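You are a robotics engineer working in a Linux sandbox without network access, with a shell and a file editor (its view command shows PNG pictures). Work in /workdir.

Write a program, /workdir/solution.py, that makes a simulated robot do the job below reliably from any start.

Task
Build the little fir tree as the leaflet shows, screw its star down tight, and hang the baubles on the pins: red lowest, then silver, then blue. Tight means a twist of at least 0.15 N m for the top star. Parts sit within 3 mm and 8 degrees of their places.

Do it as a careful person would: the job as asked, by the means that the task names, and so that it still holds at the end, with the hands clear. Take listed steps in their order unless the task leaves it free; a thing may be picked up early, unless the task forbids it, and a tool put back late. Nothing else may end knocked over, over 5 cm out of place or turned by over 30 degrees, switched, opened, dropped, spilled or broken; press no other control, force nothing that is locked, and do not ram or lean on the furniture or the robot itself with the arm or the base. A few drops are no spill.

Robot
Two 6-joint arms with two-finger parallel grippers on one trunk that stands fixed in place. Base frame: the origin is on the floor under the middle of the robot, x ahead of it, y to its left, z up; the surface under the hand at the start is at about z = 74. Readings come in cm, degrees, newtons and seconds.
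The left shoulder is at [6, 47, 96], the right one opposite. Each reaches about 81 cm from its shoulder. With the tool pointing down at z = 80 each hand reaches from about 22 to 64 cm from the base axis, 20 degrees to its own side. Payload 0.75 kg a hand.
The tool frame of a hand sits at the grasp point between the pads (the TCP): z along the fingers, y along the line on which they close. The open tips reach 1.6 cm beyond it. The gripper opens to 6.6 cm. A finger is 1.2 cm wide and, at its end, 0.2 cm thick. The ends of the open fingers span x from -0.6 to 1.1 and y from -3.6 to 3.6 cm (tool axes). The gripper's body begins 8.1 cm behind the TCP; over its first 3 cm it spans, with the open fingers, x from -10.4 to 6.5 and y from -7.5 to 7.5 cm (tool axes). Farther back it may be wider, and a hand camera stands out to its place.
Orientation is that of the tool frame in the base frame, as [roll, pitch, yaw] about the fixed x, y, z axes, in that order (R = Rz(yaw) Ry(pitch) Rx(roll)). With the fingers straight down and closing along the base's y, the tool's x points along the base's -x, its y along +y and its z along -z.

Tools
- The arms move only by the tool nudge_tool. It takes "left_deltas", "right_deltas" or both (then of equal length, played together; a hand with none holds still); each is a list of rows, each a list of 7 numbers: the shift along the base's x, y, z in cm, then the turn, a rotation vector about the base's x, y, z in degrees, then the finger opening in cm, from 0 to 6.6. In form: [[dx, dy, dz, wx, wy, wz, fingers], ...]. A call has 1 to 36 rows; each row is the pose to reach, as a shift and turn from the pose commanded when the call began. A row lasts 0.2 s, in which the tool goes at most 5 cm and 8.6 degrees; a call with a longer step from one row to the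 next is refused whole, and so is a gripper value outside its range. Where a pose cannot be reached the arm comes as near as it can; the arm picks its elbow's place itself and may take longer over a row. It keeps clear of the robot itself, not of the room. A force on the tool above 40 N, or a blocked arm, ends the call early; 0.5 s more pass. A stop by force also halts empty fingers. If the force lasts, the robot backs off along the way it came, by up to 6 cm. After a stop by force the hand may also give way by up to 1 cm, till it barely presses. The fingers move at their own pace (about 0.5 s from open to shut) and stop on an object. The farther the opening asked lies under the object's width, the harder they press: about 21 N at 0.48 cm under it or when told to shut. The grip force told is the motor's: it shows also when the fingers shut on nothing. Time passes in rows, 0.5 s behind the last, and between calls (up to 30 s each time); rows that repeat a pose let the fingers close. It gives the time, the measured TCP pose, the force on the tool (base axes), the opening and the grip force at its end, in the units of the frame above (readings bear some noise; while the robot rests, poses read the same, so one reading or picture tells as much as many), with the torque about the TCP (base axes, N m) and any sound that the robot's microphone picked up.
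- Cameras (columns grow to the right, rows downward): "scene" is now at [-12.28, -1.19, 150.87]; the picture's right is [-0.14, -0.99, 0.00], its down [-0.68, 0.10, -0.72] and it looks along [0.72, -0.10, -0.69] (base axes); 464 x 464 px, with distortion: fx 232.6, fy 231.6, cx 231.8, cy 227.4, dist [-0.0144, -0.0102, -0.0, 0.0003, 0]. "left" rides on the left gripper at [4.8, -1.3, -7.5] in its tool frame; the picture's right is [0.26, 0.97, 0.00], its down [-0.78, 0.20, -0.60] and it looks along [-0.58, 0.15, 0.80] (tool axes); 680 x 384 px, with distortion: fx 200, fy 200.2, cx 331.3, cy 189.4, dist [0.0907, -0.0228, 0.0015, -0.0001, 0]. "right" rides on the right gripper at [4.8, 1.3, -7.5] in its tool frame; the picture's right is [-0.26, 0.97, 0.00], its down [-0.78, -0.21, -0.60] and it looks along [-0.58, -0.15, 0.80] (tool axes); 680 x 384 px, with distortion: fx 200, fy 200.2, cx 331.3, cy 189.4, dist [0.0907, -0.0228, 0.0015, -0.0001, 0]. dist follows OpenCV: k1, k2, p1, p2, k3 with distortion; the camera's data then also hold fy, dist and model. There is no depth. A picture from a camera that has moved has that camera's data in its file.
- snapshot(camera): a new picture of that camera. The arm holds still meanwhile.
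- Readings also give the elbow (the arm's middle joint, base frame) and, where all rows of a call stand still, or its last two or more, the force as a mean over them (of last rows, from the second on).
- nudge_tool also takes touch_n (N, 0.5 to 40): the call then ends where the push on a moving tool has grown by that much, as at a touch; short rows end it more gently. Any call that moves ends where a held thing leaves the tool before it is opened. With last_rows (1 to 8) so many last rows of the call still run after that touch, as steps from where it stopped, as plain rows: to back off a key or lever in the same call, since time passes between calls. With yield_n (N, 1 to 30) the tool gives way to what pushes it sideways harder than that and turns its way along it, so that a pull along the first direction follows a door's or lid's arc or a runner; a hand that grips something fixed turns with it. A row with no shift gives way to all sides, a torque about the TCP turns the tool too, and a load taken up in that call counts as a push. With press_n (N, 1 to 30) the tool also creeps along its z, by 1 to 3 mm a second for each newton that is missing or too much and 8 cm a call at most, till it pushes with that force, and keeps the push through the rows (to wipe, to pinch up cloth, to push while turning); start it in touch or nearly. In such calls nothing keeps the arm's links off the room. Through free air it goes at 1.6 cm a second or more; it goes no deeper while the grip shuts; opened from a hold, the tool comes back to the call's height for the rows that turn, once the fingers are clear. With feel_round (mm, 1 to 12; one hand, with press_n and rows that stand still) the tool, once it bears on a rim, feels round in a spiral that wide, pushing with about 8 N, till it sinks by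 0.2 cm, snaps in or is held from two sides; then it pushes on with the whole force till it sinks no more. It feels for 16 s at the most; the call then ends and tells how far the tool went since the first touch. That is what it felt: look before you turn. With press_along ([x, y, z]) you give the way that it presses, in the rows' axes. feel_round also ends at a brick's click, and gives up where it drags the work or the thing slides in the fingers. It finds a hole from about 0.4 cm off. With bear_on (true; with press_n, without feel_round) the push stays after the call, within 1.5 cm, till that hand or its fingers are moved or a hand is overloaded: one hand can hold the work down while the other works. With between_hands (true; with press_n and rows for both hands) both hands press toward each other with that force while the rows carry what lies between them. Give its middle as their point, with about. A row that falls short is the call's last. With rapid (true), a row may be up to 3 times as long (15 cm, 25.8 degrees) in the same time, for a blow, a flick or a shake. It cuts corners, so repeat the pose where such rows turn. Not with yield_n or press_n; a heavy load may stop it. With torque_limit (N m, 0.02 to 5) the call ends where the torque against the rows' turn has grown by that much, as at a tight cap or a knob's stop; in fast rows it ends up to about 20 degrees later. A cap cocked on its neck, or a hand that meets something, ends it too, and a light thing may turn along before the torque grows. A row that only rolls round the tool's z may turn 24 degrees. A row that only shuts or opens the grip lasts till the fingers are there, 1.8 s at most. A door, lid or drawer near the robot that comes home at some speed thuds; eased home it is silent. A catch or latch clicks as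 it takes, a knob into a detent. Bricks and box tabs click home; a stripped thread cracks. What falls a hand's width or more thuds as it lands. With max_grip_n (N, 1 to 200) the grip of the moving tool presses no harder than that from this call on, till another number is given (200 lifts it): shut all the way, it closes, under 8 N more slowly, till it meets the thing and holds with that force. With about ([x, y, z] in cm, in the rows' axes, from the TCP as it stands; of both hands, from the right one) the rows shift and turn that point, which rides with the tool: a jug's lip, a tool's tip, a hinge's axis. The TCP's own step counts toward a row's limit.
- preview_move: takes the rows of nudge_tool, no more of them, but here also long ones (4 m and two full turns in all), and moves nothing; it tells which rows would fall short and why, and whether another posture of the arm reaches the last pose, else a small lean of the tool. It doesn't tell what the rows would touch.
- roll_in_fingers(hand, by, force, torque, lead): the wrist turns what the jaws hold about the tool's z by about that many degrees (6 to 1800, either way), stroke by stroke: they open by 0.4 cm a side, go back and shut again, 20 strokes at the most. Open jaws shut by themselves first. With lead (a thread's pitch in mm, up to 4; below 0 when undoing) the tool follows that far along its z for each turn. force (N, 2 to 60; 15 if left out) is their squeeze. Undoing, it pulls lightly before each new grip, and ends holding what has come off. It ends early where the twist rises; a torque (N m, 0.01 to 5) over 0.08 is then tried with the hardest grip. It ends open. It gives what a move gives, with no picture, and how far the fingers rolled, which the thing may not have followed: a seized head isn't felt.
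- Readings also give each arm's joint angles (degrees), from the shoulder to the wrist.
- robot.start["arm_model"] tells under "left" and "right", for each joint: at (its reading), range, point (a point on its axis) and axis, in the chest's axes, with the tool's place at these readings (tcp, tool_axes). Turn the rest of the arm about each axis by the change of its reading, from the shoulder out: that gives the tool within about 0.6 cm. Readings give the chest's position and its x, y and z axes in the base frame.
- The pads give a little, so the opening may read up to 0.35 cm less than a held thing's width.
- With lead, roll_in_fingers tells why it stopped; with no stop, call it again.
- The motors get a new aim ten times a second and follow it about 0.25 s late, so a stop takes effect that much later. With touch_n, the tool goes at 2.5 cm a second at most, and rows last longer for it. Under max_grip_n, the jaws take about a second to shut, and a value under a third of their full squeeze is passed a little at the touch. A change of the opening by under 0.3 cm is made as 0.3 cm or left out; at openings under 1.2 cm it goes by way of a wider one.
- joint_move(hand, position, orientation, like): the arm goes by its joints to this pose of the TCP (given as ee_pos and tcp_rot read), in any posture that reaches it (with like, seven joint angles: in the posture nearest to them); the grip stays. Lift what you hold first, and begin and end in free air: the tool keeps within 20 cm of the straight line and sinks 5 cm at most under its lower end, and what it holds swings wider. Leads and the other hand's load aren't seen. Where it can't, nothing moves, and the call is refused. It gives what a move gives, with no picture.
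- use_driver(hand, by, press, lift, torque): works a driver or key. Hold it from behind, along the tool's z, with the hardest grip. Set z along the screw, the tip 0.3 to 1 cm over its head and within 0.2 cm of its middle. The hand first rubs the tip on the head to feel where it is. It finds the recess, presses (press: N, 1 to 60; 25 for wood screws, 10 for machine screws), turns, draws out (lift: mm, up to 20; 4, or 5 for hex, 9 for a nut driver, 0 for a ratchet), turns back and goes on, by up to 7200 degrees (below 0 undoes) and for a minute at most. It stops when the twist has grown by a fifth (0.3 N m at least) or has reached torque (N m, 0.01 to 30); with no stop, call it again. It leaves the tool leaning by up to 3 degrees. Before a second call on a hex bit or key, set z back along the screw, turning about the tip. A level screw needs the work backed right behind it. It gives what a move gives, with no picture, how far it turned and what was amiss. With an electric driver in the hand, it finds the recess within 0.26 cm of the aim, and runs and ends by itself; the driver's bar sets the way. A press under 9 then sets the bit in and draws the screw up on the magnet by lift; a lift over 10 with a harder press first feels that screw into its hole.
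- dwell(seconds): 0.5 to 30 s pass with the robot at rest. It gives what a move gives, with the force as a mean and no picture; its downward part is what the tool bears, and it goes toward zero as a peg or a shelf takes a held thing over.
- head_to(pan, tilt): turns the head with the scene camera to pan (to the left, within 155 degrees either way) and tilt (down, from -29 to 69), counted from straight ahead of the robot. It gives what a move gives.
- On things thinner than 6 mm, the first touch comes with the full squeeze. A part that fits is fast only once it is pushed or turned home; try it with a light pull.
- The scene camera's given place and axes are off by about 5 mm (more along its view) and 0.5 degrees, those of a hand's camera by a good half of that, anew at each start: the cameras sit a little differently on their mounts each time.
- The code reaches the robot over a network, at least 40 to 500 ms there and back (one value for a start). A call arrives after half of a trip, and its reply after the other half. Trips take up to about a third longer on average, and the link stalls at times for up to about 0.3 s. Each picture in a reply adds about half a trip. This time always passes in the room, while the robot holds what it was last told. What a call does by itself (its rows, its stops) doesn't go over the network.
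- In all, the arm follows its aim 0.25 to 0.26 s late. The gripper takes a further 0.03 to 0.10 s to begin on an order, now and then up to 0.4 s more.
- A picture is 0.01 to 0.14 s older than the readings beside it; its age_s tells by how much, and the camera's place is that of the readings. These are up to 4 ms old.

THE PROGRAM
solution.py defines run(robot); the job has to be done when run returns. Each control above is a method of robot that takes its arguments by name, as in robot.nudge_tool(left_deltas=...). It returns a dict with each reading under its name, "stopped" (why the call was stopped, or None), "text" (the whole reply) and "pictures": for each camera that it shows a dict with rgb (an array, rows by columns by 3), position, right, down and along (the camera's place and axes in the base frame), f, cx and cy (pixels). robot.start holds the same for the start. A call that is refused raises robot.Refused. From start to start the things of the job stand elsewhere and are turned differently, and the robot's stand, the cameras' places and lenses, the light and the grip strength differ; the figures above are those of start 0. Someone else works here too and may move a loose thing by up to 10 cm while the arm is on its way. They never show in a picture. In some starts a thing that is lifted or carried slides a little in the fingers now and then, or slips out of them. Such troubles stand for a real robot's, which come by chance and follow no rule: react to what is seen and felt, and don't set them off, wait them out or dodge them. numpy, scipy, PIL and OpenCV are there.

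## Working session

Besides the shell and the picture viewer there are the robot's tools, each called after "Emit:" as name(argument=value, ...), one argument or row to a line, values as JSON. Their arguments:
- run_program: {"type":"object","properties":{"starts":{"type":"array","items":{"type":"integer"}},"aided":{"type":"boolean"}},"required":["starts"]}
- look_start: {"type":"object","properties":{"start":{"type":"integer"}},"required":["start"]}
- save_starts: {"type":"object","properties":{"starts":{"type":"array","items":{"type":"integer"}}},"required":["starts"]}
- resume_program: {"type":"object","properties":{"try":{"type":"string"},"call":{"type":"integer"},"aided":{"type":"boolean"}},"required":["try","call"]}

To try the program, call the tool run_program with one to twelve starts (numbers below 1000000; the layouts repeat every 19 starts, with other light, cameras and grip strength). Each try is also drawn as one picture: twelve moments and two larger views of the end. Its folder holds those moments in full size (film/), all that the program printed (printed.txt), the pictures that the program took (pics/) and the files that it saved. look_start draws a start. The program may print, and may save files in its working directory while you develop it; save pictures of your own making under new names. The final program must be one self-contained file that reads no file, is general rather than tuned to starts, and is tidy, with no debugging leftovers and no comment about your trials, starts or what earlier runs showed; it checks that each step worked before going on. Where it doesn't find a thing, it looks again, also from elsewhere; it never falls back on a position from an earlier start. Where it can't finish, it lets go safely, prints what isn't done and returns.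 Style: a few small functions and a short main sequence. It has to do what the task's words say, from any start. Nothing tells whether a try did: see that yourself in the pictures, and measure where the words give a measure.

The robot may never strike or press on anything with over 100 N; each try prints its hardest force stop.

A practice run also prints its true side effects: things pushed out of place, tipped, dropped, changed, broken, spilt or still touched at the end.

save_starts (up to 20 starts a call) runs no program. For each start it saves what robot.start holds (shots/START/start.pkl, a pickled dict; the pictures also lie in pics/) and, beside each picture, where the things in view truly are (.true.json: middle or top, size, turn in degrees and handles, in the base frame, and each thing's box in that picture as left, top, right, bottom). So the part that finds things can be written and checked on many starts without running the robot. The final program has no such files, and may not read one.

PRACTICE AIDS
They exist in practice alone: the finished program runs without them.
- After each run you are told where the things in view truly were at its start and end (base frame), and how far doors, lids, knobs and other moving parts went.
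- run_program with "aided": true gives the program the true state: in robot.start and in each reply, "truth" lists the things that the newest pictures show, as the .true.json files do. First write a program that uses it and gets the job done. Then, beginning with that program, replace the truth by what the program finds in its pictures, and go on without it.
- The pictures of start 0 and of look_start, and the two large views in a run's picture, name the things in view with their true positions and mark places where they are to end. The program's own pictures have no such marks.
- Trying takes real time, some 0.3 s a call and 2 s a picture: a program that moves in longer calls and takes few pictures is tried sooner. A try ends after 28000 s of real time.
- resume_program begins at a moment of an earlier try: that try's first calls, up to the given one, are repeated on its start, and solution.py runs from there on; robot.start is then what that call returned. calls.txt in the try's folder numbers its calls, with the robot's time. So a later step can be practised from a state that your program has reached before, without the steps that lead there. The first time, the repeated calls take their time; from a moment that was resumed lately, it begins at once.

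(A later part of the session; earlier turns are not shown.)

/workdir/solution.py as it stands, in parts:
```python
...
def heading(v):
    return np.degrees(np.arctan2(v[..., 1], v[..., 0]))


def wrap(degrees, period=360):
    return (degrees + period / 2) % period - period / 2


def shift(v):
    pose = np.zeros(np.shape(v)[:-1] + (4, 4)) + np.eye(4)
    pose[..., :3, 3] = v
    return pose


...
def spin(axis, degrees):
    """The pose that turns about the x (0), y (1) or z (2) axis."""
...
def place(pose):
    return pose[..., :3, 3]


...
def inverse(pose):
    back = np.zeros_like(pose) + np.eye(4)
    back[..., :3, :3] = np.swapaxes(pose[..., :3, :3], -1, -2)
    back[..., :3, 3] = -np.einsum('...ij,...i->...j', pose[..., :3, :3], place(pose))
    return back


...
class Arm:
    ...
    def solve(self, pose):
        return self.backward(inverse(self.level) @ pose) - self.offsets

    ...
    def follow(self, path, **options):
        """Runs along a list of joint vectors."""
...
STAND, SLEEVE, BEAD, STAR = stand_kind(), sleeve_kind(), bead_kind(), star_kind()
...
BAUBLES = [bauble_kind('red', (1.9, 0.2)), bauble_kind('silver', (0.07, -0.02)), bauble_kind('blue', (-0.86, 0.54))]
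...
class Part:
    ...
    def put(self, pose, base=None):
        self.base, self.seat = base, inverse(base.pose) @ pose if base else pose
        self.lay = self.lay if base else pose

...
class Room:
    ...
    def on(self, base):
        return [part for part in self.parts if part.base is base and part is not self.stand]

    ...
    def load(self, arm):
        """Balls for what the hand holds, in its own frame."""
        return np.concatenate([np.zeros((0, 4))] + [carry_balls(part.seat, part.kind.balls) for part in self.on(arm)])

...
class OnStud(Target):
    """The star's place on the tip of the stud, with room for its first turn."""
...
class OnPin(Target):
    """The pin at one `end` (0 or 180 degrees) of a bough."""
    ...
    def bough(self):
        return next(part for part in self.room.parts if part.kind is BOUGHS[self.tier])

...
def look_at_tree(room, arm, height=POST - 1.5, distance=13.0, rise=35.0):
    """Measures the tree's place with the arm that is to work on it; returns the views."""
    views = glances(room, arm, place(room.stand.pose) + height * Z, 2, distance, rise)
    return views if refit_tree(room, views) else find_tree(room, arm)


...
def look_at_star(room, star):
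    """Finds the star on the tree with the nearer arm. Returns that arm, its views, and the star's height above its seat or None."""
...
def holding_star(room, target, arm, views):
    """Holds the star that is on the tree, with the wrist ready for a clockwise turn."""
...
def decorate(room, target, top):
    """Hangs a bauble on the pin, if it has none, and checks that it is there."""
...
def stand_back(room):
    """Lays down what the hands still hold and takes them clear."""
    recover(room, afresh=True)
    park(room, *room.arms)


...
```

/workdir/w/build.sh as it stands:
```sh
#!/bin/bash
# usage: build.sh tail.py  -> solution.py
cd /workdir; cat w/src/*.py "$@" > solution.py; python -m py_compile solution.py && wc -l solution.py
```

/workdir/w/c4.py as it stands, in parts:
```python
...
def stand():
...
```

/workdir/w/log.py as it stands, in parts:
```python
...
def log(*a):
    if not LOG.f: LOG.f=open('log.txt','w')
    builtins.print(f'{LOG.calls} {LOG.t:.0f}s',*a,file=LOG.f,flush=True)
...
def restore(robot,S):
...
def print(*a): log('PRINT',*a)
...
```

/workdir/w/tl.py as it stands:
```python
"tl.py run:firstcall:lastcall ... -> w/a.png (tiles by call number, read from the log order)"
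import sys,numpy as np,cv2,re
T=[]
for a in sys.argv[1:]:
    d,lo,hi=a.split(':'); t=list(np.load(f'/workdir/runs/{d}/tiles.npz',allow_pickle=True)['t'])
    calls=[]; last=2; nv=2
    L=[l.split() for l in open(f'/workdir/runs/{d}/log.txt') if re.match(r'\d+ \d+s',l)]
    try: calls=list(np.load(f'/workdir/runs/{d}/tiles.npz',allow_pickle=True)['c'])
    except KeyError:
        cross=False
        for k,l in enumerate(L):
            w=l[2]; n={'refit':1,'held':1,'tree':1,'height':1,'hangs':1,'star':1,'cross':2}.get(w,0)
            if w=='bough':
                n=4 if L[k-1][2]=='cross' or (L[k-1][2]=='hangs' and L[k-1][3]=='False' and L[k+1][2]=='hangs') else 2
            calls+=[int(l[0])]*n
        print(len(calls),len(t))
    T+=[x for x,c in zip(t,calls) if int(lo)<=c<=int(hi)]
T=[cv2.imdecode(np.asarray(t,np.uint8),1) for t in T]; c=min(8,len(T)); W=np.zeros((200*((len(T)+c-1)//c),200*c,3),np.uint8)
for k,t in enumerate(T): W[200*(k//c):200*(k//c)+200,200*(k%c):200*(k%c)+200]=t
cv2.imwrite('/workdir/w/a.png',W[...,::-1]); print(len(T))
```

View /workdir/w/a.png

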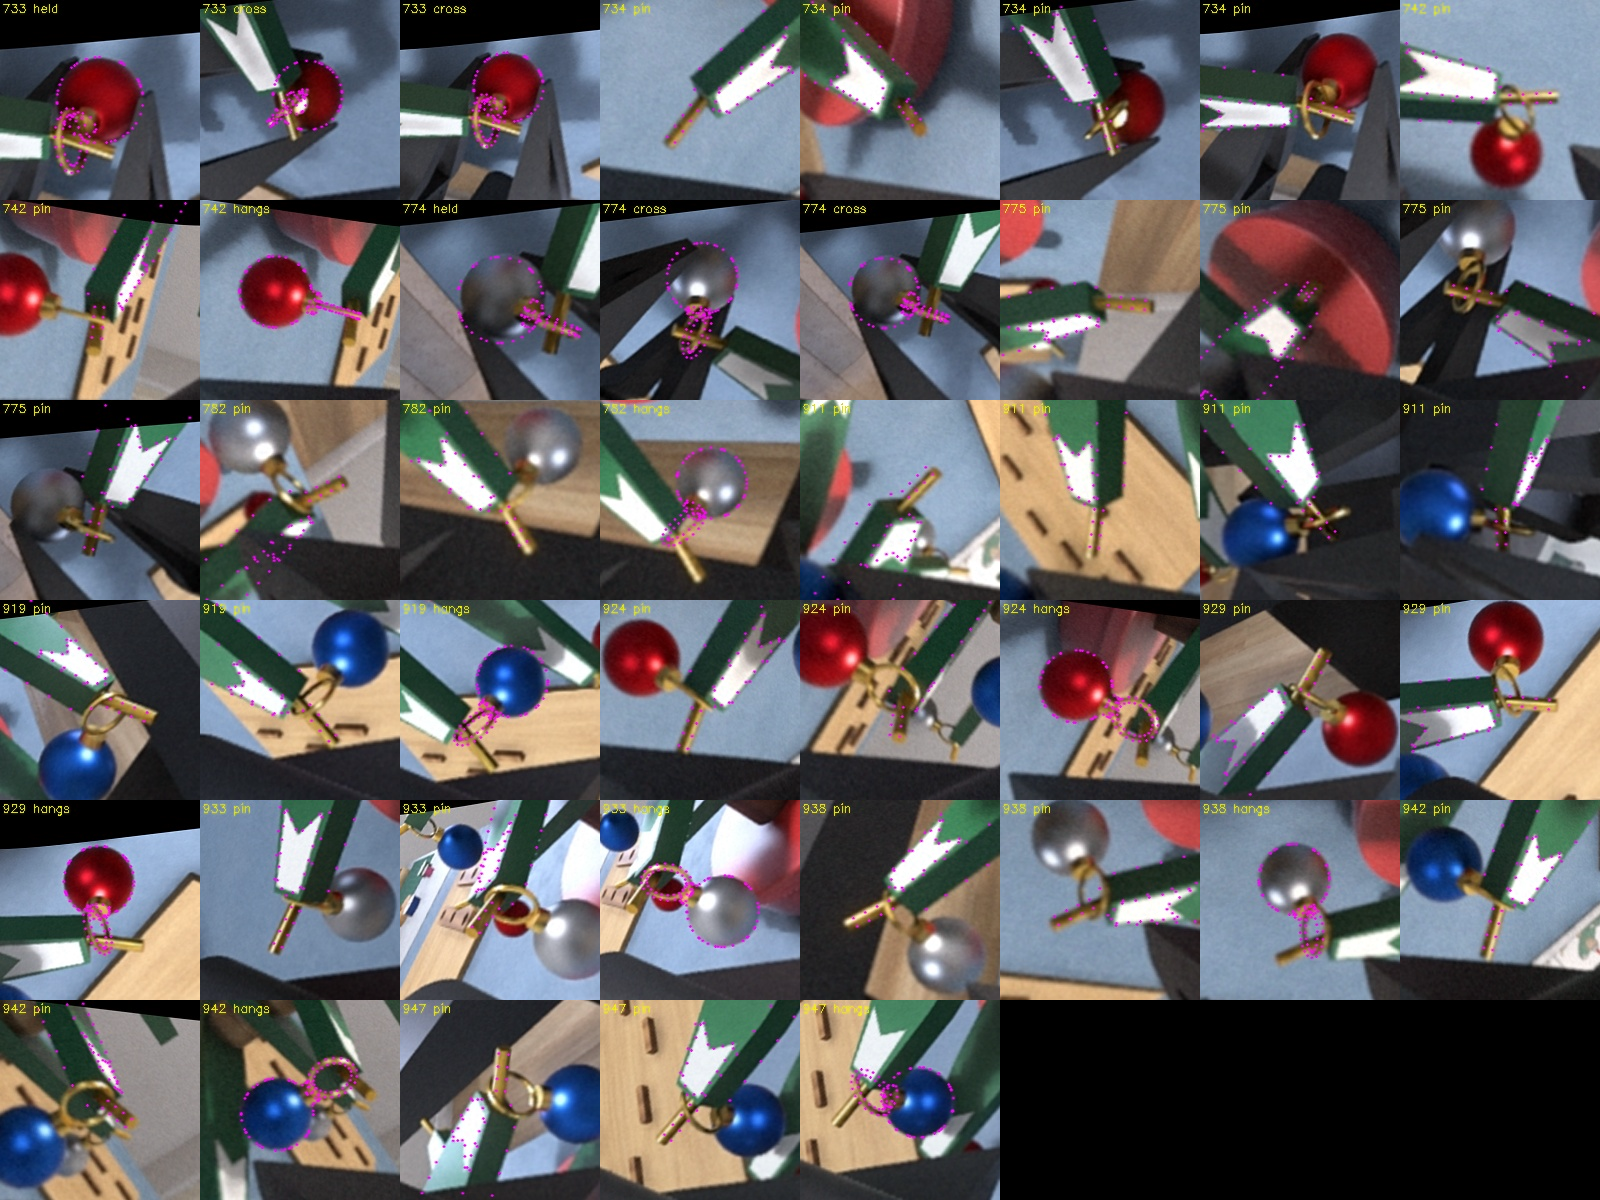

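```bash
cd /workdir; cat w/src/10_core.py w/src/15_room.py
```

```text
"""Builds the fir tree, screws its star down and hangs the baubles.

The arms first calibrate themselves from their own pictures. From then on all
poses are true ones: 4x4 matrices in the base frame, in cm and degrees.
"""
import contextlib
import copy
import itertools
import warnings
from dataclasses import dataclass, replace

import cv2
import numpy as np
from scipy.spatial import ConvexHull
from scipy.spatial.distance import cdist
from scipy.spatial.transform import Rotation

X, Y, Z = np.eye(3)
OPEN = 6.6
RANDOM = np.random.default_rng(0)


class Trouble(Exception):
    """A step did not work."""


# ---------------------------------------------------------------- geometry

def unit(v):
    return v / (np.linalg.norm(v, axis=-1, keepdims=True) + 1e-12)


def length(v):
    return np.linalg.norm(v, axis=-1)


def angle(a, b):
    return np.degrees(np.arccos(np.clip((unit(a) * unit(b)).sum(-1), -1, 1)))


def heading(v):
    return np.degrees(np.arctan2(v[..., 1], v[..., 0]))


def wrap(degrees, period=360):
    return (degrees + period / 2) % period - period / 2


def shift(v):
    pose = np.zeros(np.shape(v)[:-1] + (4, 4)) + np.eye(4)
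    pose[..., :3, 3] = v
    return pose


def turn(vector):
    """The pose that turns by a rotation vector."""
    pose = shift(np.zeros(np.shape(vector)))
    matrix = Rotation.from_rotvec(np.reshape(vector, (-1, 3)), degrees=True).as_matrix()
    pose[..., :3, :3] = matrix.reshape(pose.shape[:-2] + (3, 3))
    return pose


def spin(axis, degrees):
    """The pose that turns about the x (0), y (1) or z (2) axis."""
    radians = np.radians(degrees)
    pose = np.zeros(np.shape(degrees) + (4, 4)) + np.eye(4)
    i, j = (axis + 1) % 3, (axis + 2) % 3
    pose[..., i, i] = pose[..., j, j] = np.cos(radians)
    pose[..., j, i], pose[..., i, j] = np.sin(radians), -np.sin(radians)
    return pose


def place(pose):
    return pose[..., :3, 3]


def rotation_of(pose):
    return Rotation.from_matrix(pose[..., :3, :3]).as_rotvec(degrees=True)


def inverse(pose):
    back = np.zeros_like(pose) + np.eye(4)
    back[..., :3, :3] = np.swapaxes(pose[..., :3, :3], -1, -2)
    back[..., :3, 3] = -np.einsum('...ij,...i->...j', pose[..., :3, :3], place(pose))
    return back


def carry(pose, points):
    return points @ np.swapaxes(pose[..., :3, :3], -1, -2) + place(pose)[..., None, :]


def moved(pose, by):
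    """The pose shifted by by[:3] and turned about its own origin by by[3:]."""
    by = np.asarray(by, float)
    return shift(place(pose) + by[..., :3]) @ turn(by[..., 3:]) @ shift(-place(pose)) @ pose


def difference(pose, origin):
    """What `moved` needs to take origin to pose."""
    return np.r_[place(pose) - place(origin), rotation_of(pose @ inverse(origin))]


def pointing(towards, pitch, roll=0.0):
    """A tool heading `towards`, `pitch` below level, with its camera on the near side."""
    return spin(2, towards) @ spin(1, 90.0 + np.asarray(pitch)) @ spin(2, roll)


def upright(position, yaw=0.0):
    return shift(position) @ spin(2, yaw)


def between(a, b, spacing):
    count = max(1, int(round(length(np.subtract(b, a)) / spacing)))
    return a + np.outer((np.arange(count) + 0.5) / count, np.subtract(b, a))


def circle(radius, z, count=24):
    a = np.linspace(0, 2 * np.pi, count, endpoint=False)
    return np.c_[radius * np.cos(a), radius * np.sin(a), np.full(count, float(z))]


def with_radius(points, radius):
    return np.concatenate([points, np.broadcast_to(radius, points.shape[:-1])[..., None]], -1)


def grid(*axes):
    return np.stack(np.meshgrid(*axes, indexing='ij'), -1).reshape(-1, len(axes))


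# -------------------------------------------------------------------- arms

class Arm:
    """One arm. Joint vectors are motor readings; `offsets` make them true angles."""

    UPPER, FORE, HAND, BEND = 30.59, 30.0, 19.97, 11.31
    LOW = np.array([-170, -60, 24, -160, 14, -168])
    HIGH = np.array([170, 66, 172, 160, 120, 168])

    def __init__(self, robot, side):
        self.robot, self.side, self.partner = robot, side, None
        self.sign = 1 if side == 'left' else -1
        waist = robot.start['arm_model'][side]['point'][1]
        self.shoulder = np.add(waist, robot.start['chest position'])
        self.offsets, self.level, self.gains = np.zeros(6), np.eye(4), np.ones(3, np.float32)
        self.take(robot.start)
        self.anchor()
        self.opening = OPEN
        self.rest = shift([26, 36 * self.sign, 108]) @ pointing(-20 * self.sign, 85)
        self.given_mount = inverse(self.reading) @ camera_pose(robot.start['pictures'][side])
        self.mount = self.given_mount

    def forward(self, q):
        q = np.moveaxis(np.asarray(q, float), -1, 0)
        elbow = shift(self.shoulder) @ spin(2, -self.sign * q[0]) @ spin(1, q[1] + self.BEND) @ shift(self.UPPER * Z)
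        wrist = elbow @ spin(1, q[2] - self.BEND) @ shift(self.FORE * Z) @ spin(2, -self.sign * q[3])
        return wrist @ spin(1, q[4]) @ spin(2, -self.sign * q[5]) @ shift(self.HAND * Z)

    def backward(self, pose):
        wrist = place(pose) - self.HAND * pose[..., :3, 2] - self.shoulder
        span, waist = length(wrist), heading(wrist)
        a, b = self.UPPER, self.FORE
        elbow = np.degrees(np.arccos(np.clip((span ** 2 - a * a - b * b) / (2 * a * b), -1, 1)))
        lift = np.degrees(np.arccos(np.clip((span ** 2 + a * a - b * b) / (2 * a * span), -1, 1)))
        lean = angle(wrist, Z) - lift
        m = spin(1, -lean - elbow) @ spin(2, -waist) @ pose
        twist, roll = heading(m[..., :3, 2]), heading(m[..., 2, :3] * [-1, 1, 1])
        return np.stack([-self.sign * waist, lean - self.BEND, elbow + self.BEND,
                         -self.sign * twist, angle(m[..., :3, 2], Z), -self.sign * roll], -1)

    def pose_at(self, q):
        return self.level @ self.forward(q + self.offsets)

    def solve(self, pose):
        return self.backward(inverse(self.level) @ pose) - self.offsets

    def slack(self, pose):
        """Degrees left to the nearest joint limit; negative where out of reach."""
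        q = self.solve(pose)
        return np.minimum(q - self.LOW, self.HIGH - q).min(-1)

    def links(self, poses):
        """Balls that cover the forearm and the elbow."""
        q = self.solve(poses)
        elbow = place(shift(self.shoulder) @ spin(2, -self.sign * q[..., 0]) @ spin(1, q[..., 1] + self.BEND) @ shift(self.UPPER * Z))
        wrist = place(poses) - self.HAND * poses[..., :3, 2]
        points = [elbow + t * (wrist - elbow) for t in np.linspace(0, 1, 7)] + [0.8 * elbow + 0.2 * self.shoulder]
        return with_radius(np.stack(points, -2), 4.0)

    def balls(self, pose):
        """Balls for the arm and its hand at this pose."""
        return np.r_[self.links(pose), with_radius(carry(pose, hand_points(self.width)), 0.2)]

    def roll(self, pose):
        """How far the wrist is rolled about the tool's z at this pose."""
        return -self.sign * self.solve(pose)[..., 5]

    @property
    def pose(self):
        return self.pose_at(self.joints)

    def take(self, reply):
        side = self.side
        self.reading = shift(reply[side + '_ee_pos'])
        self.reading[:3, :3] = Rotation.from_euler('xyz', reply[side + '_tcp_rot'], degrees=True).as_matrix()
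        self.joints = self.backward(self.reading)
        self.force = np.array(reply[side + '_force'])
        self.torque = np.array(reply[side + '_torque'])
        self.width = reply[side + '_grip_width']

    def command(self, q, travel):
        """The joint aim that makes up for sag, and for friction against `travel`."""
        reach = length((place(self.forward(q) @ shift(-self.HAND * Z)) - self.shoulder)[:2])
        sag = np.array([0, 0.026 * reach, 0.35, 0, 0.05, 0])
        friction = np.array([0.14, 0.0175 * reach, 0.3, 0.18, 0.24, 0.12])
        return q - sag + friction * np.clip(travel / 0.1, -1, 1)

    def aims(self, path):
        """The poses to command, one a row, along a list of joint vectors."""
        aims, last, travel = [self.aim], self.joints, np.zeros(6)
        for q in path:
            if np.any(q != last):
                travel = q - last
            by = difference(self.forward(self.command(q, travel)), aims[-1])
            count = int(max(length(by[:3]) / 4.7, length(by[3:]) / 8.2)) + 1
            aims += [moved(aims[-1], by * (k + 1) / count) for k in range(count)]
            last = q
        return aims[1:]

    def follow(self, path, **options):
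        """Runs along a list of joint vectors."""
        aims = self.aims(path)
        for first in range(0, len(aims), 36):
            self.goal = path[-1]
            stop = self.nudge(aims[first:first + 36], **options)
            if stop:
                raise Trouble(f'the {self.side} arm {stop}')

    def nudge(self, aims, **options):
        """Commands these poses in one call; returns why it was stopped, if it was."""
        rows = [[*difference(aim, self.aim).tolist(), self.opening] for aim in aims]
        reply = self.robot.nudge_tool(**{self.side + '_deltas': rows}, **options)
        self.take(reply)
        self.aim = aims[-1]
        stop = reply['stopped'] or ('fell short' if f'{self.side} hand out of reach' in reply['text'] else None)
        for arm in (self, self.partner) if stop else ():
            arm.take(reply)
            arm.anchor()
        return stop

    def anchor(self):
        """Takes the measured pose for the commanded one, which is only roughly known after a stop."""
        self.aim, self.goal, self.exact = self.reading, self.joints, False

    def joint_path(self, q, detour=0.0, count=1):
        """Evenly timed joint vectors that lead to q, bulging out by `detour` on the way."""
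        t = np.linspace(0, 1, 41)[:, None]
        way = self.goal + t * (q - self.goal) + (1 - (2 * t - 1) ** 4) * detour
        poses = self.forward(way)
        rows = np.maximum(length(np.diff(place(poses), axis=0)) / 3.0,
                          length(rotation_of(poses[1:] @ inverse(poses[:-1]))) / 5.5)
        clock = np.r_[0, np.cumsum(rows + 1e-6)]
        ticks = np.linspace(0, clock[-1], max(count, int(np.ceil(clock[-1]))) + 1)[1:]
        return np.array([np.interp(ticks, clock, joint) for joint in way.T]).T

    def line_path(self, poses, step=2.0):
        path, start = [], self.pose_at(self.goal)
        for pose in poses:
            by = difference(pose, start)
            count = max(1, int(np.ceil(max(length(by[:3]) / step, length(by[3:]) / min(5.5, 4 * step)))))
            path += [self.solve(moved(start, by * (k + 1) / count)) for k in range(count)]
            start = pose
        return path

    def line(self, *poses, step=2.0, **options):
        self.follow(self.line_path(poses, step), **options)

    def jump(self, pose):
        """Goes there by the robot's own joint move, which also fixes the commanded pose."""
        q = self.solve(pose)
        aim = self.forward(self.command(q, np.zeros(6)))
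        euler = Rotation.from_matrix(aim[:3, :3]).as_euler('xyz', degrees=True)
        self.take(self.robot.joint_move(hand=self.side, position=place(aim).tolist(),
                                        orientation=euler.tolist(), like=np.insert(q, 2, 0).tolist()))
        self.aim, self.goal, self.exact = aim, q, True

    def grip(self, opening, force=200):
        self.opening = float(opening)
        self.nudge([self.aim] * 2, max_grip_n=force)

    def look(self):
        return View(self.robot.snapshot(camera=self.side)['pictures'][self.side], self)


def camera_pose(picture):
    axes = np.array([picture['right'], picture['down'], picture['along']]).T
    pose = shift(picture['position'])
    pose[:3, :3] = Rotation.from_matrix(axes).as_matrix()
    return pose


# ------------------------------------------------------------------ solids

class Hull:
    """A convex solid."""

    def __init__(self, corners):
        self.hull = ConvexHull(corners)
        self.planes = np.unique(self.hull.equations.round(3), axis=0).astype(np.float32)

    def gap(self, points):
        flat = np.float32(points).reshape(-1, 3)
        return (self.planes[:, :3] @ flat.T + self.planes[:, 3:]).max(0).reshape(points.shape[:-1])

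    def crossed(self, eye, rays, margin):
        """Which rays from the eye pass through it."""
        rates = rays @ self.planes[:, :3].T
        ranges = (margin - self.planes[:, :3] @ eye - self.planes[:, 3]) / (rates + 1e-9)
        return np.where(rates < 0, ranges, 0).max(-1) < np.where(rates >= 0, ranges, np.inf).min(-1)

    def wire(self, spacing):
        """Its corners, and points along its edges."""
        hull, points = self.hull, [self.hull.points[self.hull.vertices]]
        for face, others in enumerate(hull.neighbors):
            for corner, other in enumerate(others):
                if other > face and angle(hull.equations[face, :3], hull.equations[other, :3]) > 25:
                    points.append(between(*hull.points[np.delete(hull.simplices[face], corner)], spacing))
        return np.concatenate(points)


def block(xs, ys, zs, pose=np.eye(4)):
    return Hull(carry(pose, grid(xs, ys, zs)))


FINGER = Hull(np.r_[grid([-0.15, 0.8], [0, 0.2], [1.6]), grid([-2, 2.05], [0.25, 2.15], [-3]),
                    grid([-2.8, 2.7], [0.35, 2.7], [-5]), grid([-2.2, 2.2], [0.2, 3.3], [-8.1])])
BODY = [block([-3.7, 3.1], [-7.5, 7.5], [-10, -7.2]),
        Hull(np.r_[grid([-10.4], [-2.3, 2.3], [-9.6]), grid([-11.6, 1.2], [-2.4, 2.4], [-13.3, -12])]),
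        block([3, 6.5], [-2.5, 2.5], [-9, -6.5]),
        block([-4, 3], [-3, 3], [-23, -10])]
FINGER_WIRE = np.r_[FINGER.wire(2.5), [point for point in FINGER.wire(0.5) if point[2] > -1.5]]
BODY_WIRE = np.concatenate([hull.wire(4.0) for hull in BODY])


def hand_points(opening):
    finger = FINGER_WIRE + opening / 2 * Y
    return np.r_[finger, finger * [1, -1, 1], BODY_WIRE]


def hand_gap(poses, opening, balls):
    """How far a hand at each of these poses stays from the balls (x, y, z, radius)."""
    local = carry(inverse(poses), balls[..., :3])
    local[..., 1] = np.abs(local[..., 1])
    gaps = [hull.gap(local) for hull in BODY] + [FINGER.gap(local - opening / 2 * Y)]
    return (np.min(gaps, 0) - balls[..., 3]).min(-1, initial=99)


def ball_gap(balls, others):
    centres = balls[..., :3].reshape(-1, 3)
    spans = [(cdist(piece, others[:, :3]) - others[:, 3]).min(-1, initial=99)
             for piece in np.array_split(centres, len(centres) // 1000 + 1)]
    return (np.concatenate(spans).reshape(balls.shape[:-1]) - balls[..., 3]).min(-1)


def carry_balls(poses, balls):
    return with_radius(carry(poses, balls[:, :3]), balls[:, 3])
```

```bash
cd /workdir; cp solution.py w/solution_028.py; cp -r w/src w/src_028; cat > w/x6.py <<'EOF'
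def rebuild(room):
    top=OnStud(room,STAR); top.part=[p for p in room.parts if p.kind is STAR][0]; pins=[]
    for p in room.on(room.stand):
        if p.kind in BAUBLES:
            t=OnPin(room,BAUBLES.index(p.kind)); t.part=p
            t.end=0 if (inverse(t.bough.pose)@p.pose)[0,3]>0 else 180; pins.append(t)
    return top,pins
def measure(room,pins,top):
    out=[]
    for t in pins:
        decorate(room,t,top); T=inverse(t.bough.pose)@t.part.pose
        out.append('%s x%.2f yaw%.0f'%(t.kind.name[0],abs(T[0,3])-t.bough.kind.reach,wrap(heading(T[:3,0]),180)))
    log('MEASURE',' | '.join(out))
def rock(room,top,yaws):
    arm,views,_=look_at_star(room,top.part)
    with holding_star(room,top,arm,views):
        axis,before=shift(place(top.part.pose)),room.stand.pose
        arm.follow(arm.solve(axis@spin(2,-yaws)@inverse(axis)@arm.pose))
        room.stand.put(before@spin(2,-yaws[-1]))
    look_at_tree(room,arm,13,20.0,50.0)
@guarded
def run(robot):
    room=restore(robot,pickle.load(open('/workdir/runs/028_start62/states.pkl','rb'))[-1][1])
    top,pins=rebuild(room)
    for step in (5,5,7.5):
        rock(room,top,np.repeat(step*np.arange(1,13),2))
        measure(room,pins,top)
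    stand_back(room)
EOF
w/build.sh w/log.py w/x6.py; python -c "import solution"; sed -n '945,950p' runs/028_start62/calls.txt | cut -c1-150; python - <<'EOF'
import pickle
S=pickle.load(open('/workdir/runs/028_start62/states.pkl','rb'))
print([(n,s['call']) for n,s in S])
EOF
```

```text
2292 solution.py
945 2370.7 s snapshot
946 2378.9 s nudge_tool
947 2379.1 s snapshot
948 2387.9 s nudge_tool
949 2389.0 s nudge_tool
[('1 survey', 81), ('2 move_stand', 105), ('3 stack sleeve', 137), ('4 stack longest bough', 169), ('5 stack bead', 220), ('6 stack long bough', 250), ('7 stack bead', 280), ('8 stack medium bough', 310), ('9 stack bead', 342), ('10 stack short bough', 371), ('11 stack bead', 419), ('12 stack shortest bough', 447), ('13 crown star', 583), ('14 decorate red bauble', 623), ('15 decorate red bauble', 742), ('16 decorate silver bauble', 782), ('17 decorate silver bauble', 840), ('18 decorate blue bauble', 879), ('19 decorate blue bauble', 919), ('20 decorate red bauble', 924), ('21 decorate red bauble', 929), ('22 decorate silver bauble', 933), ('23 decorate silver bauble', 938), ('24 decorate blue bauble', 942), ('25 decorate blue bauble', 947)]
```

Emit:
resume_program(
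  try="028_start62",
  call=947,
)

```text
start 62: the program ran to its end; ended at 2784 s after 137 calls; force stops 0; side effects: none; picture: runs/029_start62/film.png
truly, at the start (base frame, cm): tree stand middle [44.6, 3.1, 83.9], turned 85.0 degrees; trunk sleeve middle [31.3, -33.3, 76.1], turned -1.0 degrees; longest bough middle [43.2, 33.0, 76.2], turned -90.0 degrees; spacer bead middle [53.2, -31.0, 75.7], turned -14.0 degrees; long bough middle [58.8, 36.9, 75.3], turned 69.0 degrees; spacer bead middle [57.9, -44.7, 75.7], turned -53.0 degrees; medium bough middle [37.7, 33.0, 76.2], turned -90.0 degrees; spacer bead middle [45.7, -44.7, 75.7], turned -60.0 degrees; short bough middle [48.7, 33.0, 76.1], turned -90.0 degrees; spacer bead middle [51.9, -37.5, 75.7], turned -98.0 degrees; shortest bough middle [32.2, 33.0, 76.1], turned -90.0 degrees; red ring bauble middle [65.0, -34.3, 74.9], turned -8.0 degrees; red ring bauble middle [45.6, -37.3, 77.1], turned 31.0 degrees; silver ring bauble middle [54.2, -24.7, 77.1], turned 13.0 degrees; silver ring bauble middle [64.7, -26.4, 75.1], turned 93.0 degrees; blue ring bauble middle [39.5, -25.8, 76.1], turned 88.0 degrees
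truly, at the end (base frame, cm): tree stand middle [33.8, 5.5, 83.9], turned -162.0 degrees; trunk sleeve middle [33.8, 5.6, 79.3], turned -179.0 degrees; longest bough middle [33.8, 5.5, 81.2], turned -72.0 degrees; spacer bead middle [33.8, 5.5, 85.3], turned -138.0 degrees; long bough middle [33.8, 5.5, 84.0], turned 17.0 degrees; medium bough middle [33.9, 5.5, 86.8], turned 107.0 degrees; short bough middle [33.9, 5.5, 89.5], turned -164.0 degrees; spacer bead middle [33.9, 5.5, 82.5], turned -150.0 degrees; shortest bough middle [33.8, 5.5, 92.3], turned 104.0 degrees; red ring bauble middle [37.0, -4.6, 79.2], turned -72.0 degrees; red ring bauble middle [30.6, 15.6, 79.2], turned -72.0 degrees; silver ring bauble middle [25.2, 2.8, 82.0], turned 17.0 degrees; silver ring bauble middle [42.4, 8.2, 82.0], turned 17.0 degrees; blue ring bauble middle [31.7, 12.6, 84.8], turned 107.0 degrees; blue ring bauble middle [36.0, -1.6, 84.8], turned 107.0 degrees; top star middle [33.8, 5.5, 95.3], turned 5.0 degrees
```

```bash
cd /workdir; grep -E "MEASURE|PRINT|!!|let go|tree |star h" runs/029_start62/log.txt | cut -c1-200
```

```text
951 2386s tree True [0.43 0.46 0.46] [34.5   5.6  74.06] -54.5 [-0.11 -0.16  0.1  -1.96]
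951 2386s star height -0.07 0.70 [-0.08  0.01 21.48]
958 2410s let go star left lag [ 0.01  0.   -0.  ] f [ 2.6 -3.   2.9] 
965 2425s tree True [0.36 0.36 0.47] [34.49  5.45 73.98] -110.2 [-0.01 -0.15 -0.08  4.27]
994 2523s MEASURE b x-0.01 yaw-2 | b x0.33 yaw-8 | r x0.19 yaw2 | s x0.03 yaw-8 | s x0.29 yaw-8 | r x0.21 yaw-3
998 2534s tree True [0.42 0.42 0.44] [34.48  5.68 73.96] -110.8 [-0.21  0.2  -0.1  -1.85]
998 2534s star height -0.01 0.75 [ 0.06  0.01 21.54]
1004 2551s let go star left lag [ 0.01 -0.   -0.  ] f [ 3.5 -4.   3.1] 
1011 2567s tree True [0.36 0.37 0.51] [34.17  5.63 74.03] -164.2 [-0.31 -0.06  0.07  6.63]
1039 2650s MEASURE b x0.09 yaw4 | b x0.08 yaw4 | r x0.30 yaw-1 | s x0.02 yaw1 | s x0.10 yaw-1 | r x0.08 yaw2
1043 2662s tree True [0.44 0.44 0.45] [34.33  5.65 73.97] -164.4 [ 0.05 -0.29 -0.04  1.48]
1043 2662s star height -0.03 0.71 [ 0.05  0.01 21.52]
1050 2688s let go star left lag [ 0. -0.  0.] f [ 1.3 -2.1  0.8] 
1056 2700s tree True [0.48 0.48 0.49] [34.23  5.78 74.01] 107.6 [-0.09  0.13  0.04  2.01]
1083 2778s MEASURE b x0.11 yaw-0 | b x0.14 yaw0 | r x0.11 yaw2 | s x0.13 yaw-4 | s x-0.03 yaw2 | r x0.04 yaw0
```

```bash
cd /workdir/w; export OMP_NUM_THREADS=1 OPENBLAS_NUM_THREADS=1; awk '$1>=955 && $1<=1015' ../runs/028_start64/log.txt | cut -c1-150; python tl.py 028_start62:647:675 028_start64:965:992
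```

```text
960 2436s refit blue bauble True 0.62 [ 36.94 -27.83  76.03] [ -0.03  -0.02  -0.    -2.72 -33.43  22.81]
960 2436s plan blue bauble right cost 0.57 pitch 71
964 2446s closed blue bauble right 2.41 [0.04 0.31 0.04]
966 2448s held blue bauble 1 0.39 [ 0.04  0.    0.09 -9.76 -1.73  0.02]
966 2448s way cost 0.03
970 2456s held blue bauble 2 0.62 [-0.01  0.01  0.12 -1.64  1.04  0.96]
970 2456s bough True 0.71 [ 0.01  0.54 -0.01 -0.01 -0.   -1.1 ]
970 2456s way cost 0.04
972 2460s held blue bauble 1 0.61 [  0.15   0.02   0.03 -11.97   1.68  -1.41]
972 2460s way cost 0.04
974 2463s held blue bauble 1 0.59 [-0.03  0.   -0.12  0.46 -1.05  0.09]
980 2477s held blue bauble 3 0.23 [-0.12  0.    0.03  0.29 -0.62  0.28]
980 2477s cross [0. 0. 0.] 0.23
981 2485s bough True 0.52 [-0.03  0.01 -0.   -0.   -0.    0.36]
981 2485s ring [ 4.05 -0.09 -0.01]
981 2485s way cost 0.05
989 2508s held blue bauble 3 0.32 [ 0.12 -0.    0.05  4.17 -6.07 -3.53]
989 2508s cross [0. 0. 0.] 0.22
990 2513s bough True 0.46 [-0.   -0.    0.   -0.    0.   -0.06]
990 2513s ring [ 0.85 -0.33 -0.26]
991 2514s let go blue bauble right lag [-0.15  0.1  -0.07] f [-0.4 -2.1  0.8] [ 0.64 -0.17 -0.3 ]
997 2527s bough True 0.75 [ 0.48 -0.19  0.01 -0.   -0.    4.61]
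997 2527s hangs False 0.00 [ 0.09  0.16 -0.51]
1005 2547s bough True 0.75 [ 0.    0.01  0.01 -0.02  0.01  0.09]
1005 2547s hangs False 0.01 [ 0.03 -0.08 -0.49]
1015 2572s found 18 [('blue bauble', [33.2, -4.4, 75.2])]
1015 2572s PRINT the blue bauble does not hang on its pin
1015 2572s plan blue bauble right cost 0.71 pitch 72
40
```

View /workdir/w/a.png

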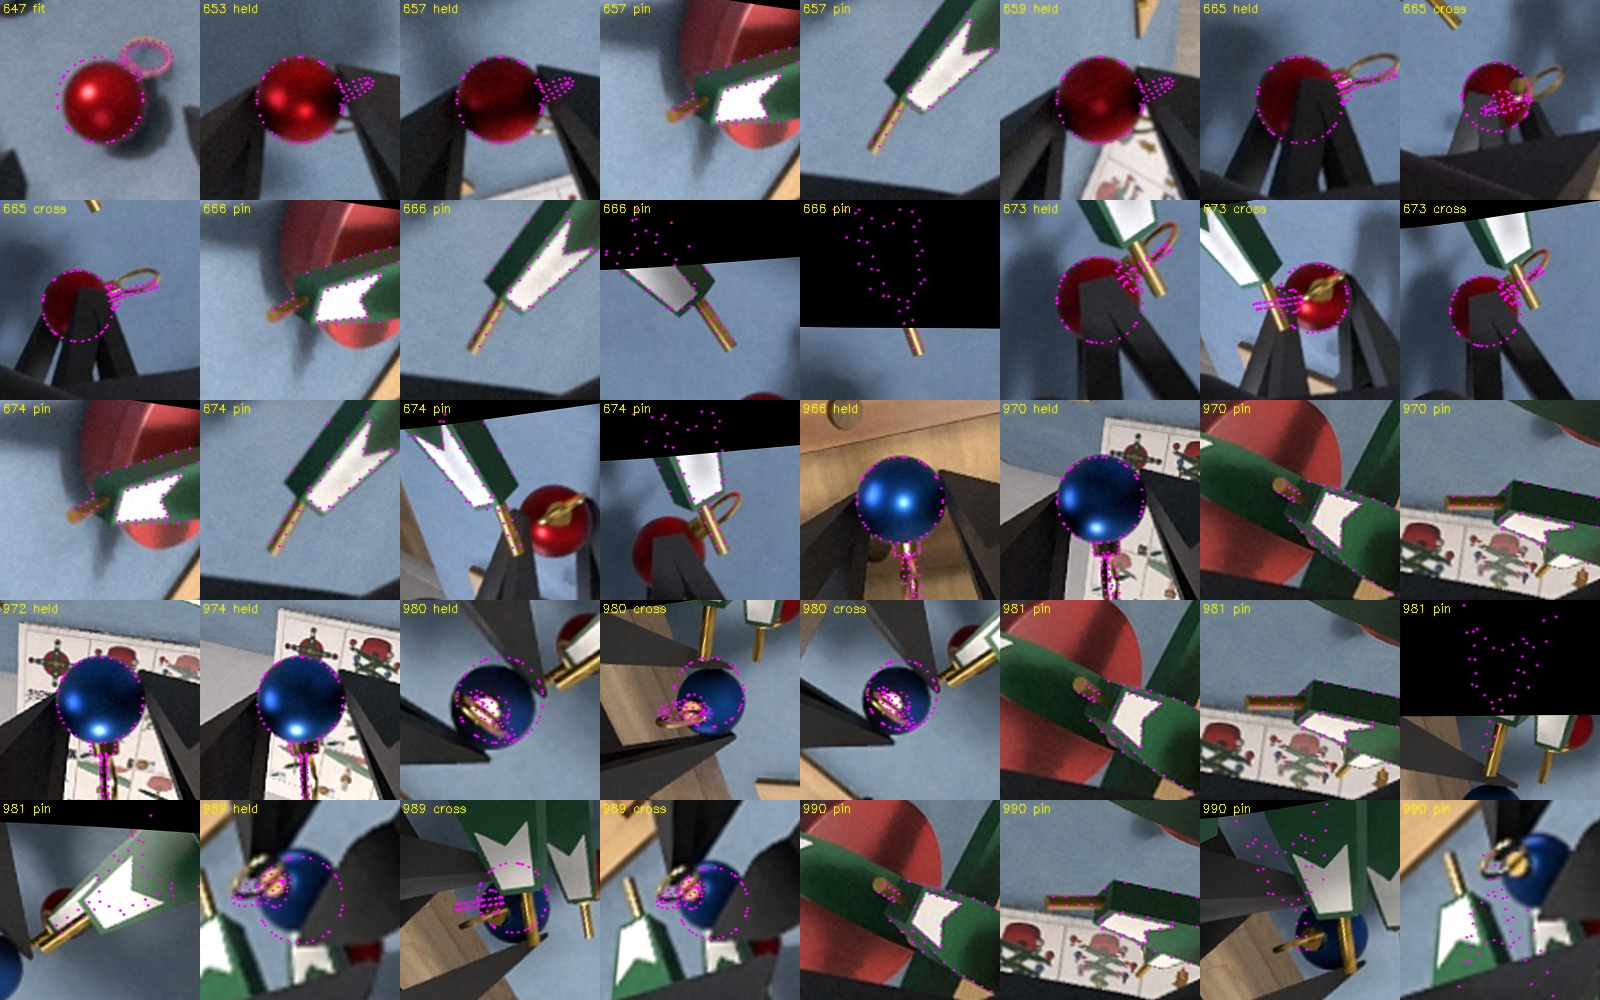

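```bash
cd /workdir; cat w/src/45_find.py
```

```text
# ----------------------------------------------------------------- finding

SURE, LIKELY, POSSIBLE = 0.55, 0.35, 0.25


def nearest(views, point, count=6):
    return sorted((view for view in views if view.sees(point)), key=lambda view: length(view.eye - point))[:count]


def tints_at(points, views, within=45):
    """The colour that most pictures show at each point; NaN where none does."""
    seen = []
    for view in views:
        colours = view.colours.at(view.project(points))
        shown = (colours[..., 3] > 0.99) & (length(points - view.eye) < within)
        seen.append(np.where(shown[..., None], np.log((colours[..., [0, 2]] + 8) / (colours[..., [1]] + 8)), np.nan))
    ranked = np.sort(seen, 0)
    return np.take_along_axis(ranked, np.isfinite(ranked).sum(0, keepdims=True) // 2, 0)[0]


def balance(arm, views):
    """Takes the colour cast out of a hand camera, going by the table's cloth and the boards."""
    tints = tints_at(grid(np.arange(30, 60), np.arange(-50, 50), [BOARD]), views)
    red, blue = np.nanpercentile(tints * [1, -1], [25, 85], axis=0).mean(0) * [1, -1] - [0.02, -0.06]
    arm.gains = np.float32(np.exp(max(red, 0, blue) - np.array([red, 0, blue])))
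    for view in views:
        del view.maps['colours']


def merit(kind, pose, views):
    """How well the pictures bear out such a part at this pose: about 0.6 if true, 0.1 if not."""
    if not views:
        return 0.0
    likeness = np.nan_to_num(kind.likeness(tints_at(carry(pose, kind.core), views))).mean()
    return min(kind.shown(pose, views), evidence(kind.shape, pose, views)[0] + 0.08) * min(1.0, likeness / 0.4)


def settle(kind, poses, views, spread):
    """The pose that fits best, searched from these guesses; `spread` tells which ways it may vary."""
    for blur in (2, 1):
        best = np.resize(poses[np.argsort(-kind.shown(poses, views, blur))[:6]], (6, 4, 4))
        scatter = np.minimum(spread, [0.3] * 3 + [14] * 3) * RANDOM.random((72, 2)).repeat(3, 1)
        poses = np.r_[best, moved(np.tile(best, (12, 1, 1)), RANDOM.normal(size=(72, 6)) * scatter)]
    return fit(kind.shape, poses[kind.shown(poses, views, 1).argmax()], views, spread, reach=0.3)


def search(kind, pose, views, spread):
    """The pose that fits best within about `spread` of this one."""
    guesses = moved(pose, RANDOM.normal(size=(1500, 6)) * spread * np.linspace(0, 1.3, 1500)[:, None])
    poses = np.array([fit(kind.shape, pose, views, spread, reach=0.3), settle(kind, guesses, views, spread)])
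    strain = [length(difference(option, pose) / spread) for option in poses]
    return poses[np.argmax(kind.shown(poses, views) - 0.05 * np.minimum(strain, 2.5) - [0, 0.03])]


def find_ring(kind, pose, views):
    """A bauble's pose, turned about its ball if the ring doesn't show where it should but clearly does elsewhere."""
    before = staining(kind.marks, pose, views, doubt=1.0)
    if before > 0.3:
        return pose
    ways = directions(1200)[:, None]
    guesses = (upright(place(pose), heading(ways)) @ spin(1, angle(ways, Z)) @ spin(2, np.arange(0, 180, 20))).reshape(-1, 4, 4)
    best = guesses[np.argsort(-staining(kind.marks, guesses, views, doubt=1.0))[:30]]
    other = settle(kind, best, views, (0.1, 0.04, 0.1, 10, 10, 10))
    return other if staining(kind.marks, other, views, doubt=1.0) > max(before + 0.18, 0.36) else pose


def peaks(kind, spots, views):
    """The spots that look most like the middle of such a part, the best first."""
    tiles, scores = np.unique(spots[:, :2] // 6, axis=0, return_inverse=True)[1].ravel(), np.zeros(len(spots))
    core = kind.core if kind.blob is not None else circle(1, 0, 6)
    for tile in range(tiles.max() + 1):
        members = np.flatnonzero(tiles == tile)
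        close = nearest(views, spots[members].mean(0), 8)
        if close:
            scores[members] = np.nan_to_num(kind.likeness(tints_at(spots[members, None] + core, close))).mean(1)
            scores[scores < 0.25 * (tiles == tile)] = 0
            members = members[scores[members] > 0]
            if len(members) and kind.blob is not None:
                scores[members] = np.minimum(scores[members], 0.6) * evidence(kind.blob, shift(spots[members]), close, 2)[0]
    while scores.max() > 0.02:
        spot = spots[scores.argmax()]
        scores[length(spots - spot) < 2.2] = 0
        yield spot


def identify(kind, spot, views, count=300, again=True):
    """The merit and the pose of such a part at about this spot, however it lies."""
    close, poses = nearest(views, spot + kind.core.mean(0)), []
    for tilt in kind.tilts if close else ():
        if kind in BAUBLES:
            start = fit(kind.blob, shift(spot), close, (0.3, 0.3, 0.1, 0.1, 0.1, 0.1), reach=0.35, rounds=4)
        else:
            start = shift(spot + RANDOM.normal(size=(count, 3)) * 0.22)
        first, last = RANDOM.uniform(0, 360, (2, count))
        if kind is STAR and tilt > 90:
            last = RANDOM.normal(90, 12, count)
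        guesses = start @ spin(2, first) @ spin(1, RANDOM.normal(tilt, 9, count)) @ spin(2, last)
        lowest = (carry(guesses, kind.balls[:, :3])[..., 2] - kind.balls[:, 3]).min(1)
        if lowest.max() > TABLE - 0.6:
            poses.append(settle(kind, guesses[lowest > TABLE - 0.6], close, (1, 1, 1, 30, 30, 30)))
    if not poses:
        return 0.0, shift(spot)
    pose = poses[kind.shown(np.array(poses), close).argmax()]
    guess = merit(kind, pose, close), pose
    if again and POSSIBLE < guess[0] < SURE:
        return max(guess, identify(kind, place(pose), views, again=False), key=lambda guess: guess[0])
    return guess


def look_alikes(kind):
    return next((family for family in (BOUGHS, [BEAD, SLEEVE]) if kind in family), [kind])


def census(kinds, floor, views, taken, least):
    """Looks for these parts above the floor points, outside the balls `taken`. Returns (kind, pose) of those found."""
    wanted, taken, guesses, found = list(kinds), list(taken), [], []

    def free(point):
        return ball_gap(with_radius(point[None], 0.35), np.array(taken)) > 0

    def accept(bar):
        for score, pose, kind in sorted(guesses, key=lambda guess: -guess[0]):
            ground = floor[length((floor - place(pose))[:, :2]).argmin(), 2]
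            if score > bar and kind in wanted and free(place(pose)) and pose[2, 3] > ground - 0.1:
                wanted.remove(kind)
                taken.extend(carry_balls(pose, kind.balls))
                found.append((kind, pose))

    for kind in dict.fromkeys(kinds):
        spots = np.concatenate([floor + height * Z for height in kind.heights])
        for spot in itertools.islice(filter(free, peaks(kind, spots, views)), kinds.count(kind) + 10):
            if kind not in wanted:
                break
            guesses.append(max(((*identify(other, spot, views), other) for other in look_alikes(kind)), key=lambda guess: guess[0]))
            accept(SURE)
    accept(least)
    return found
```

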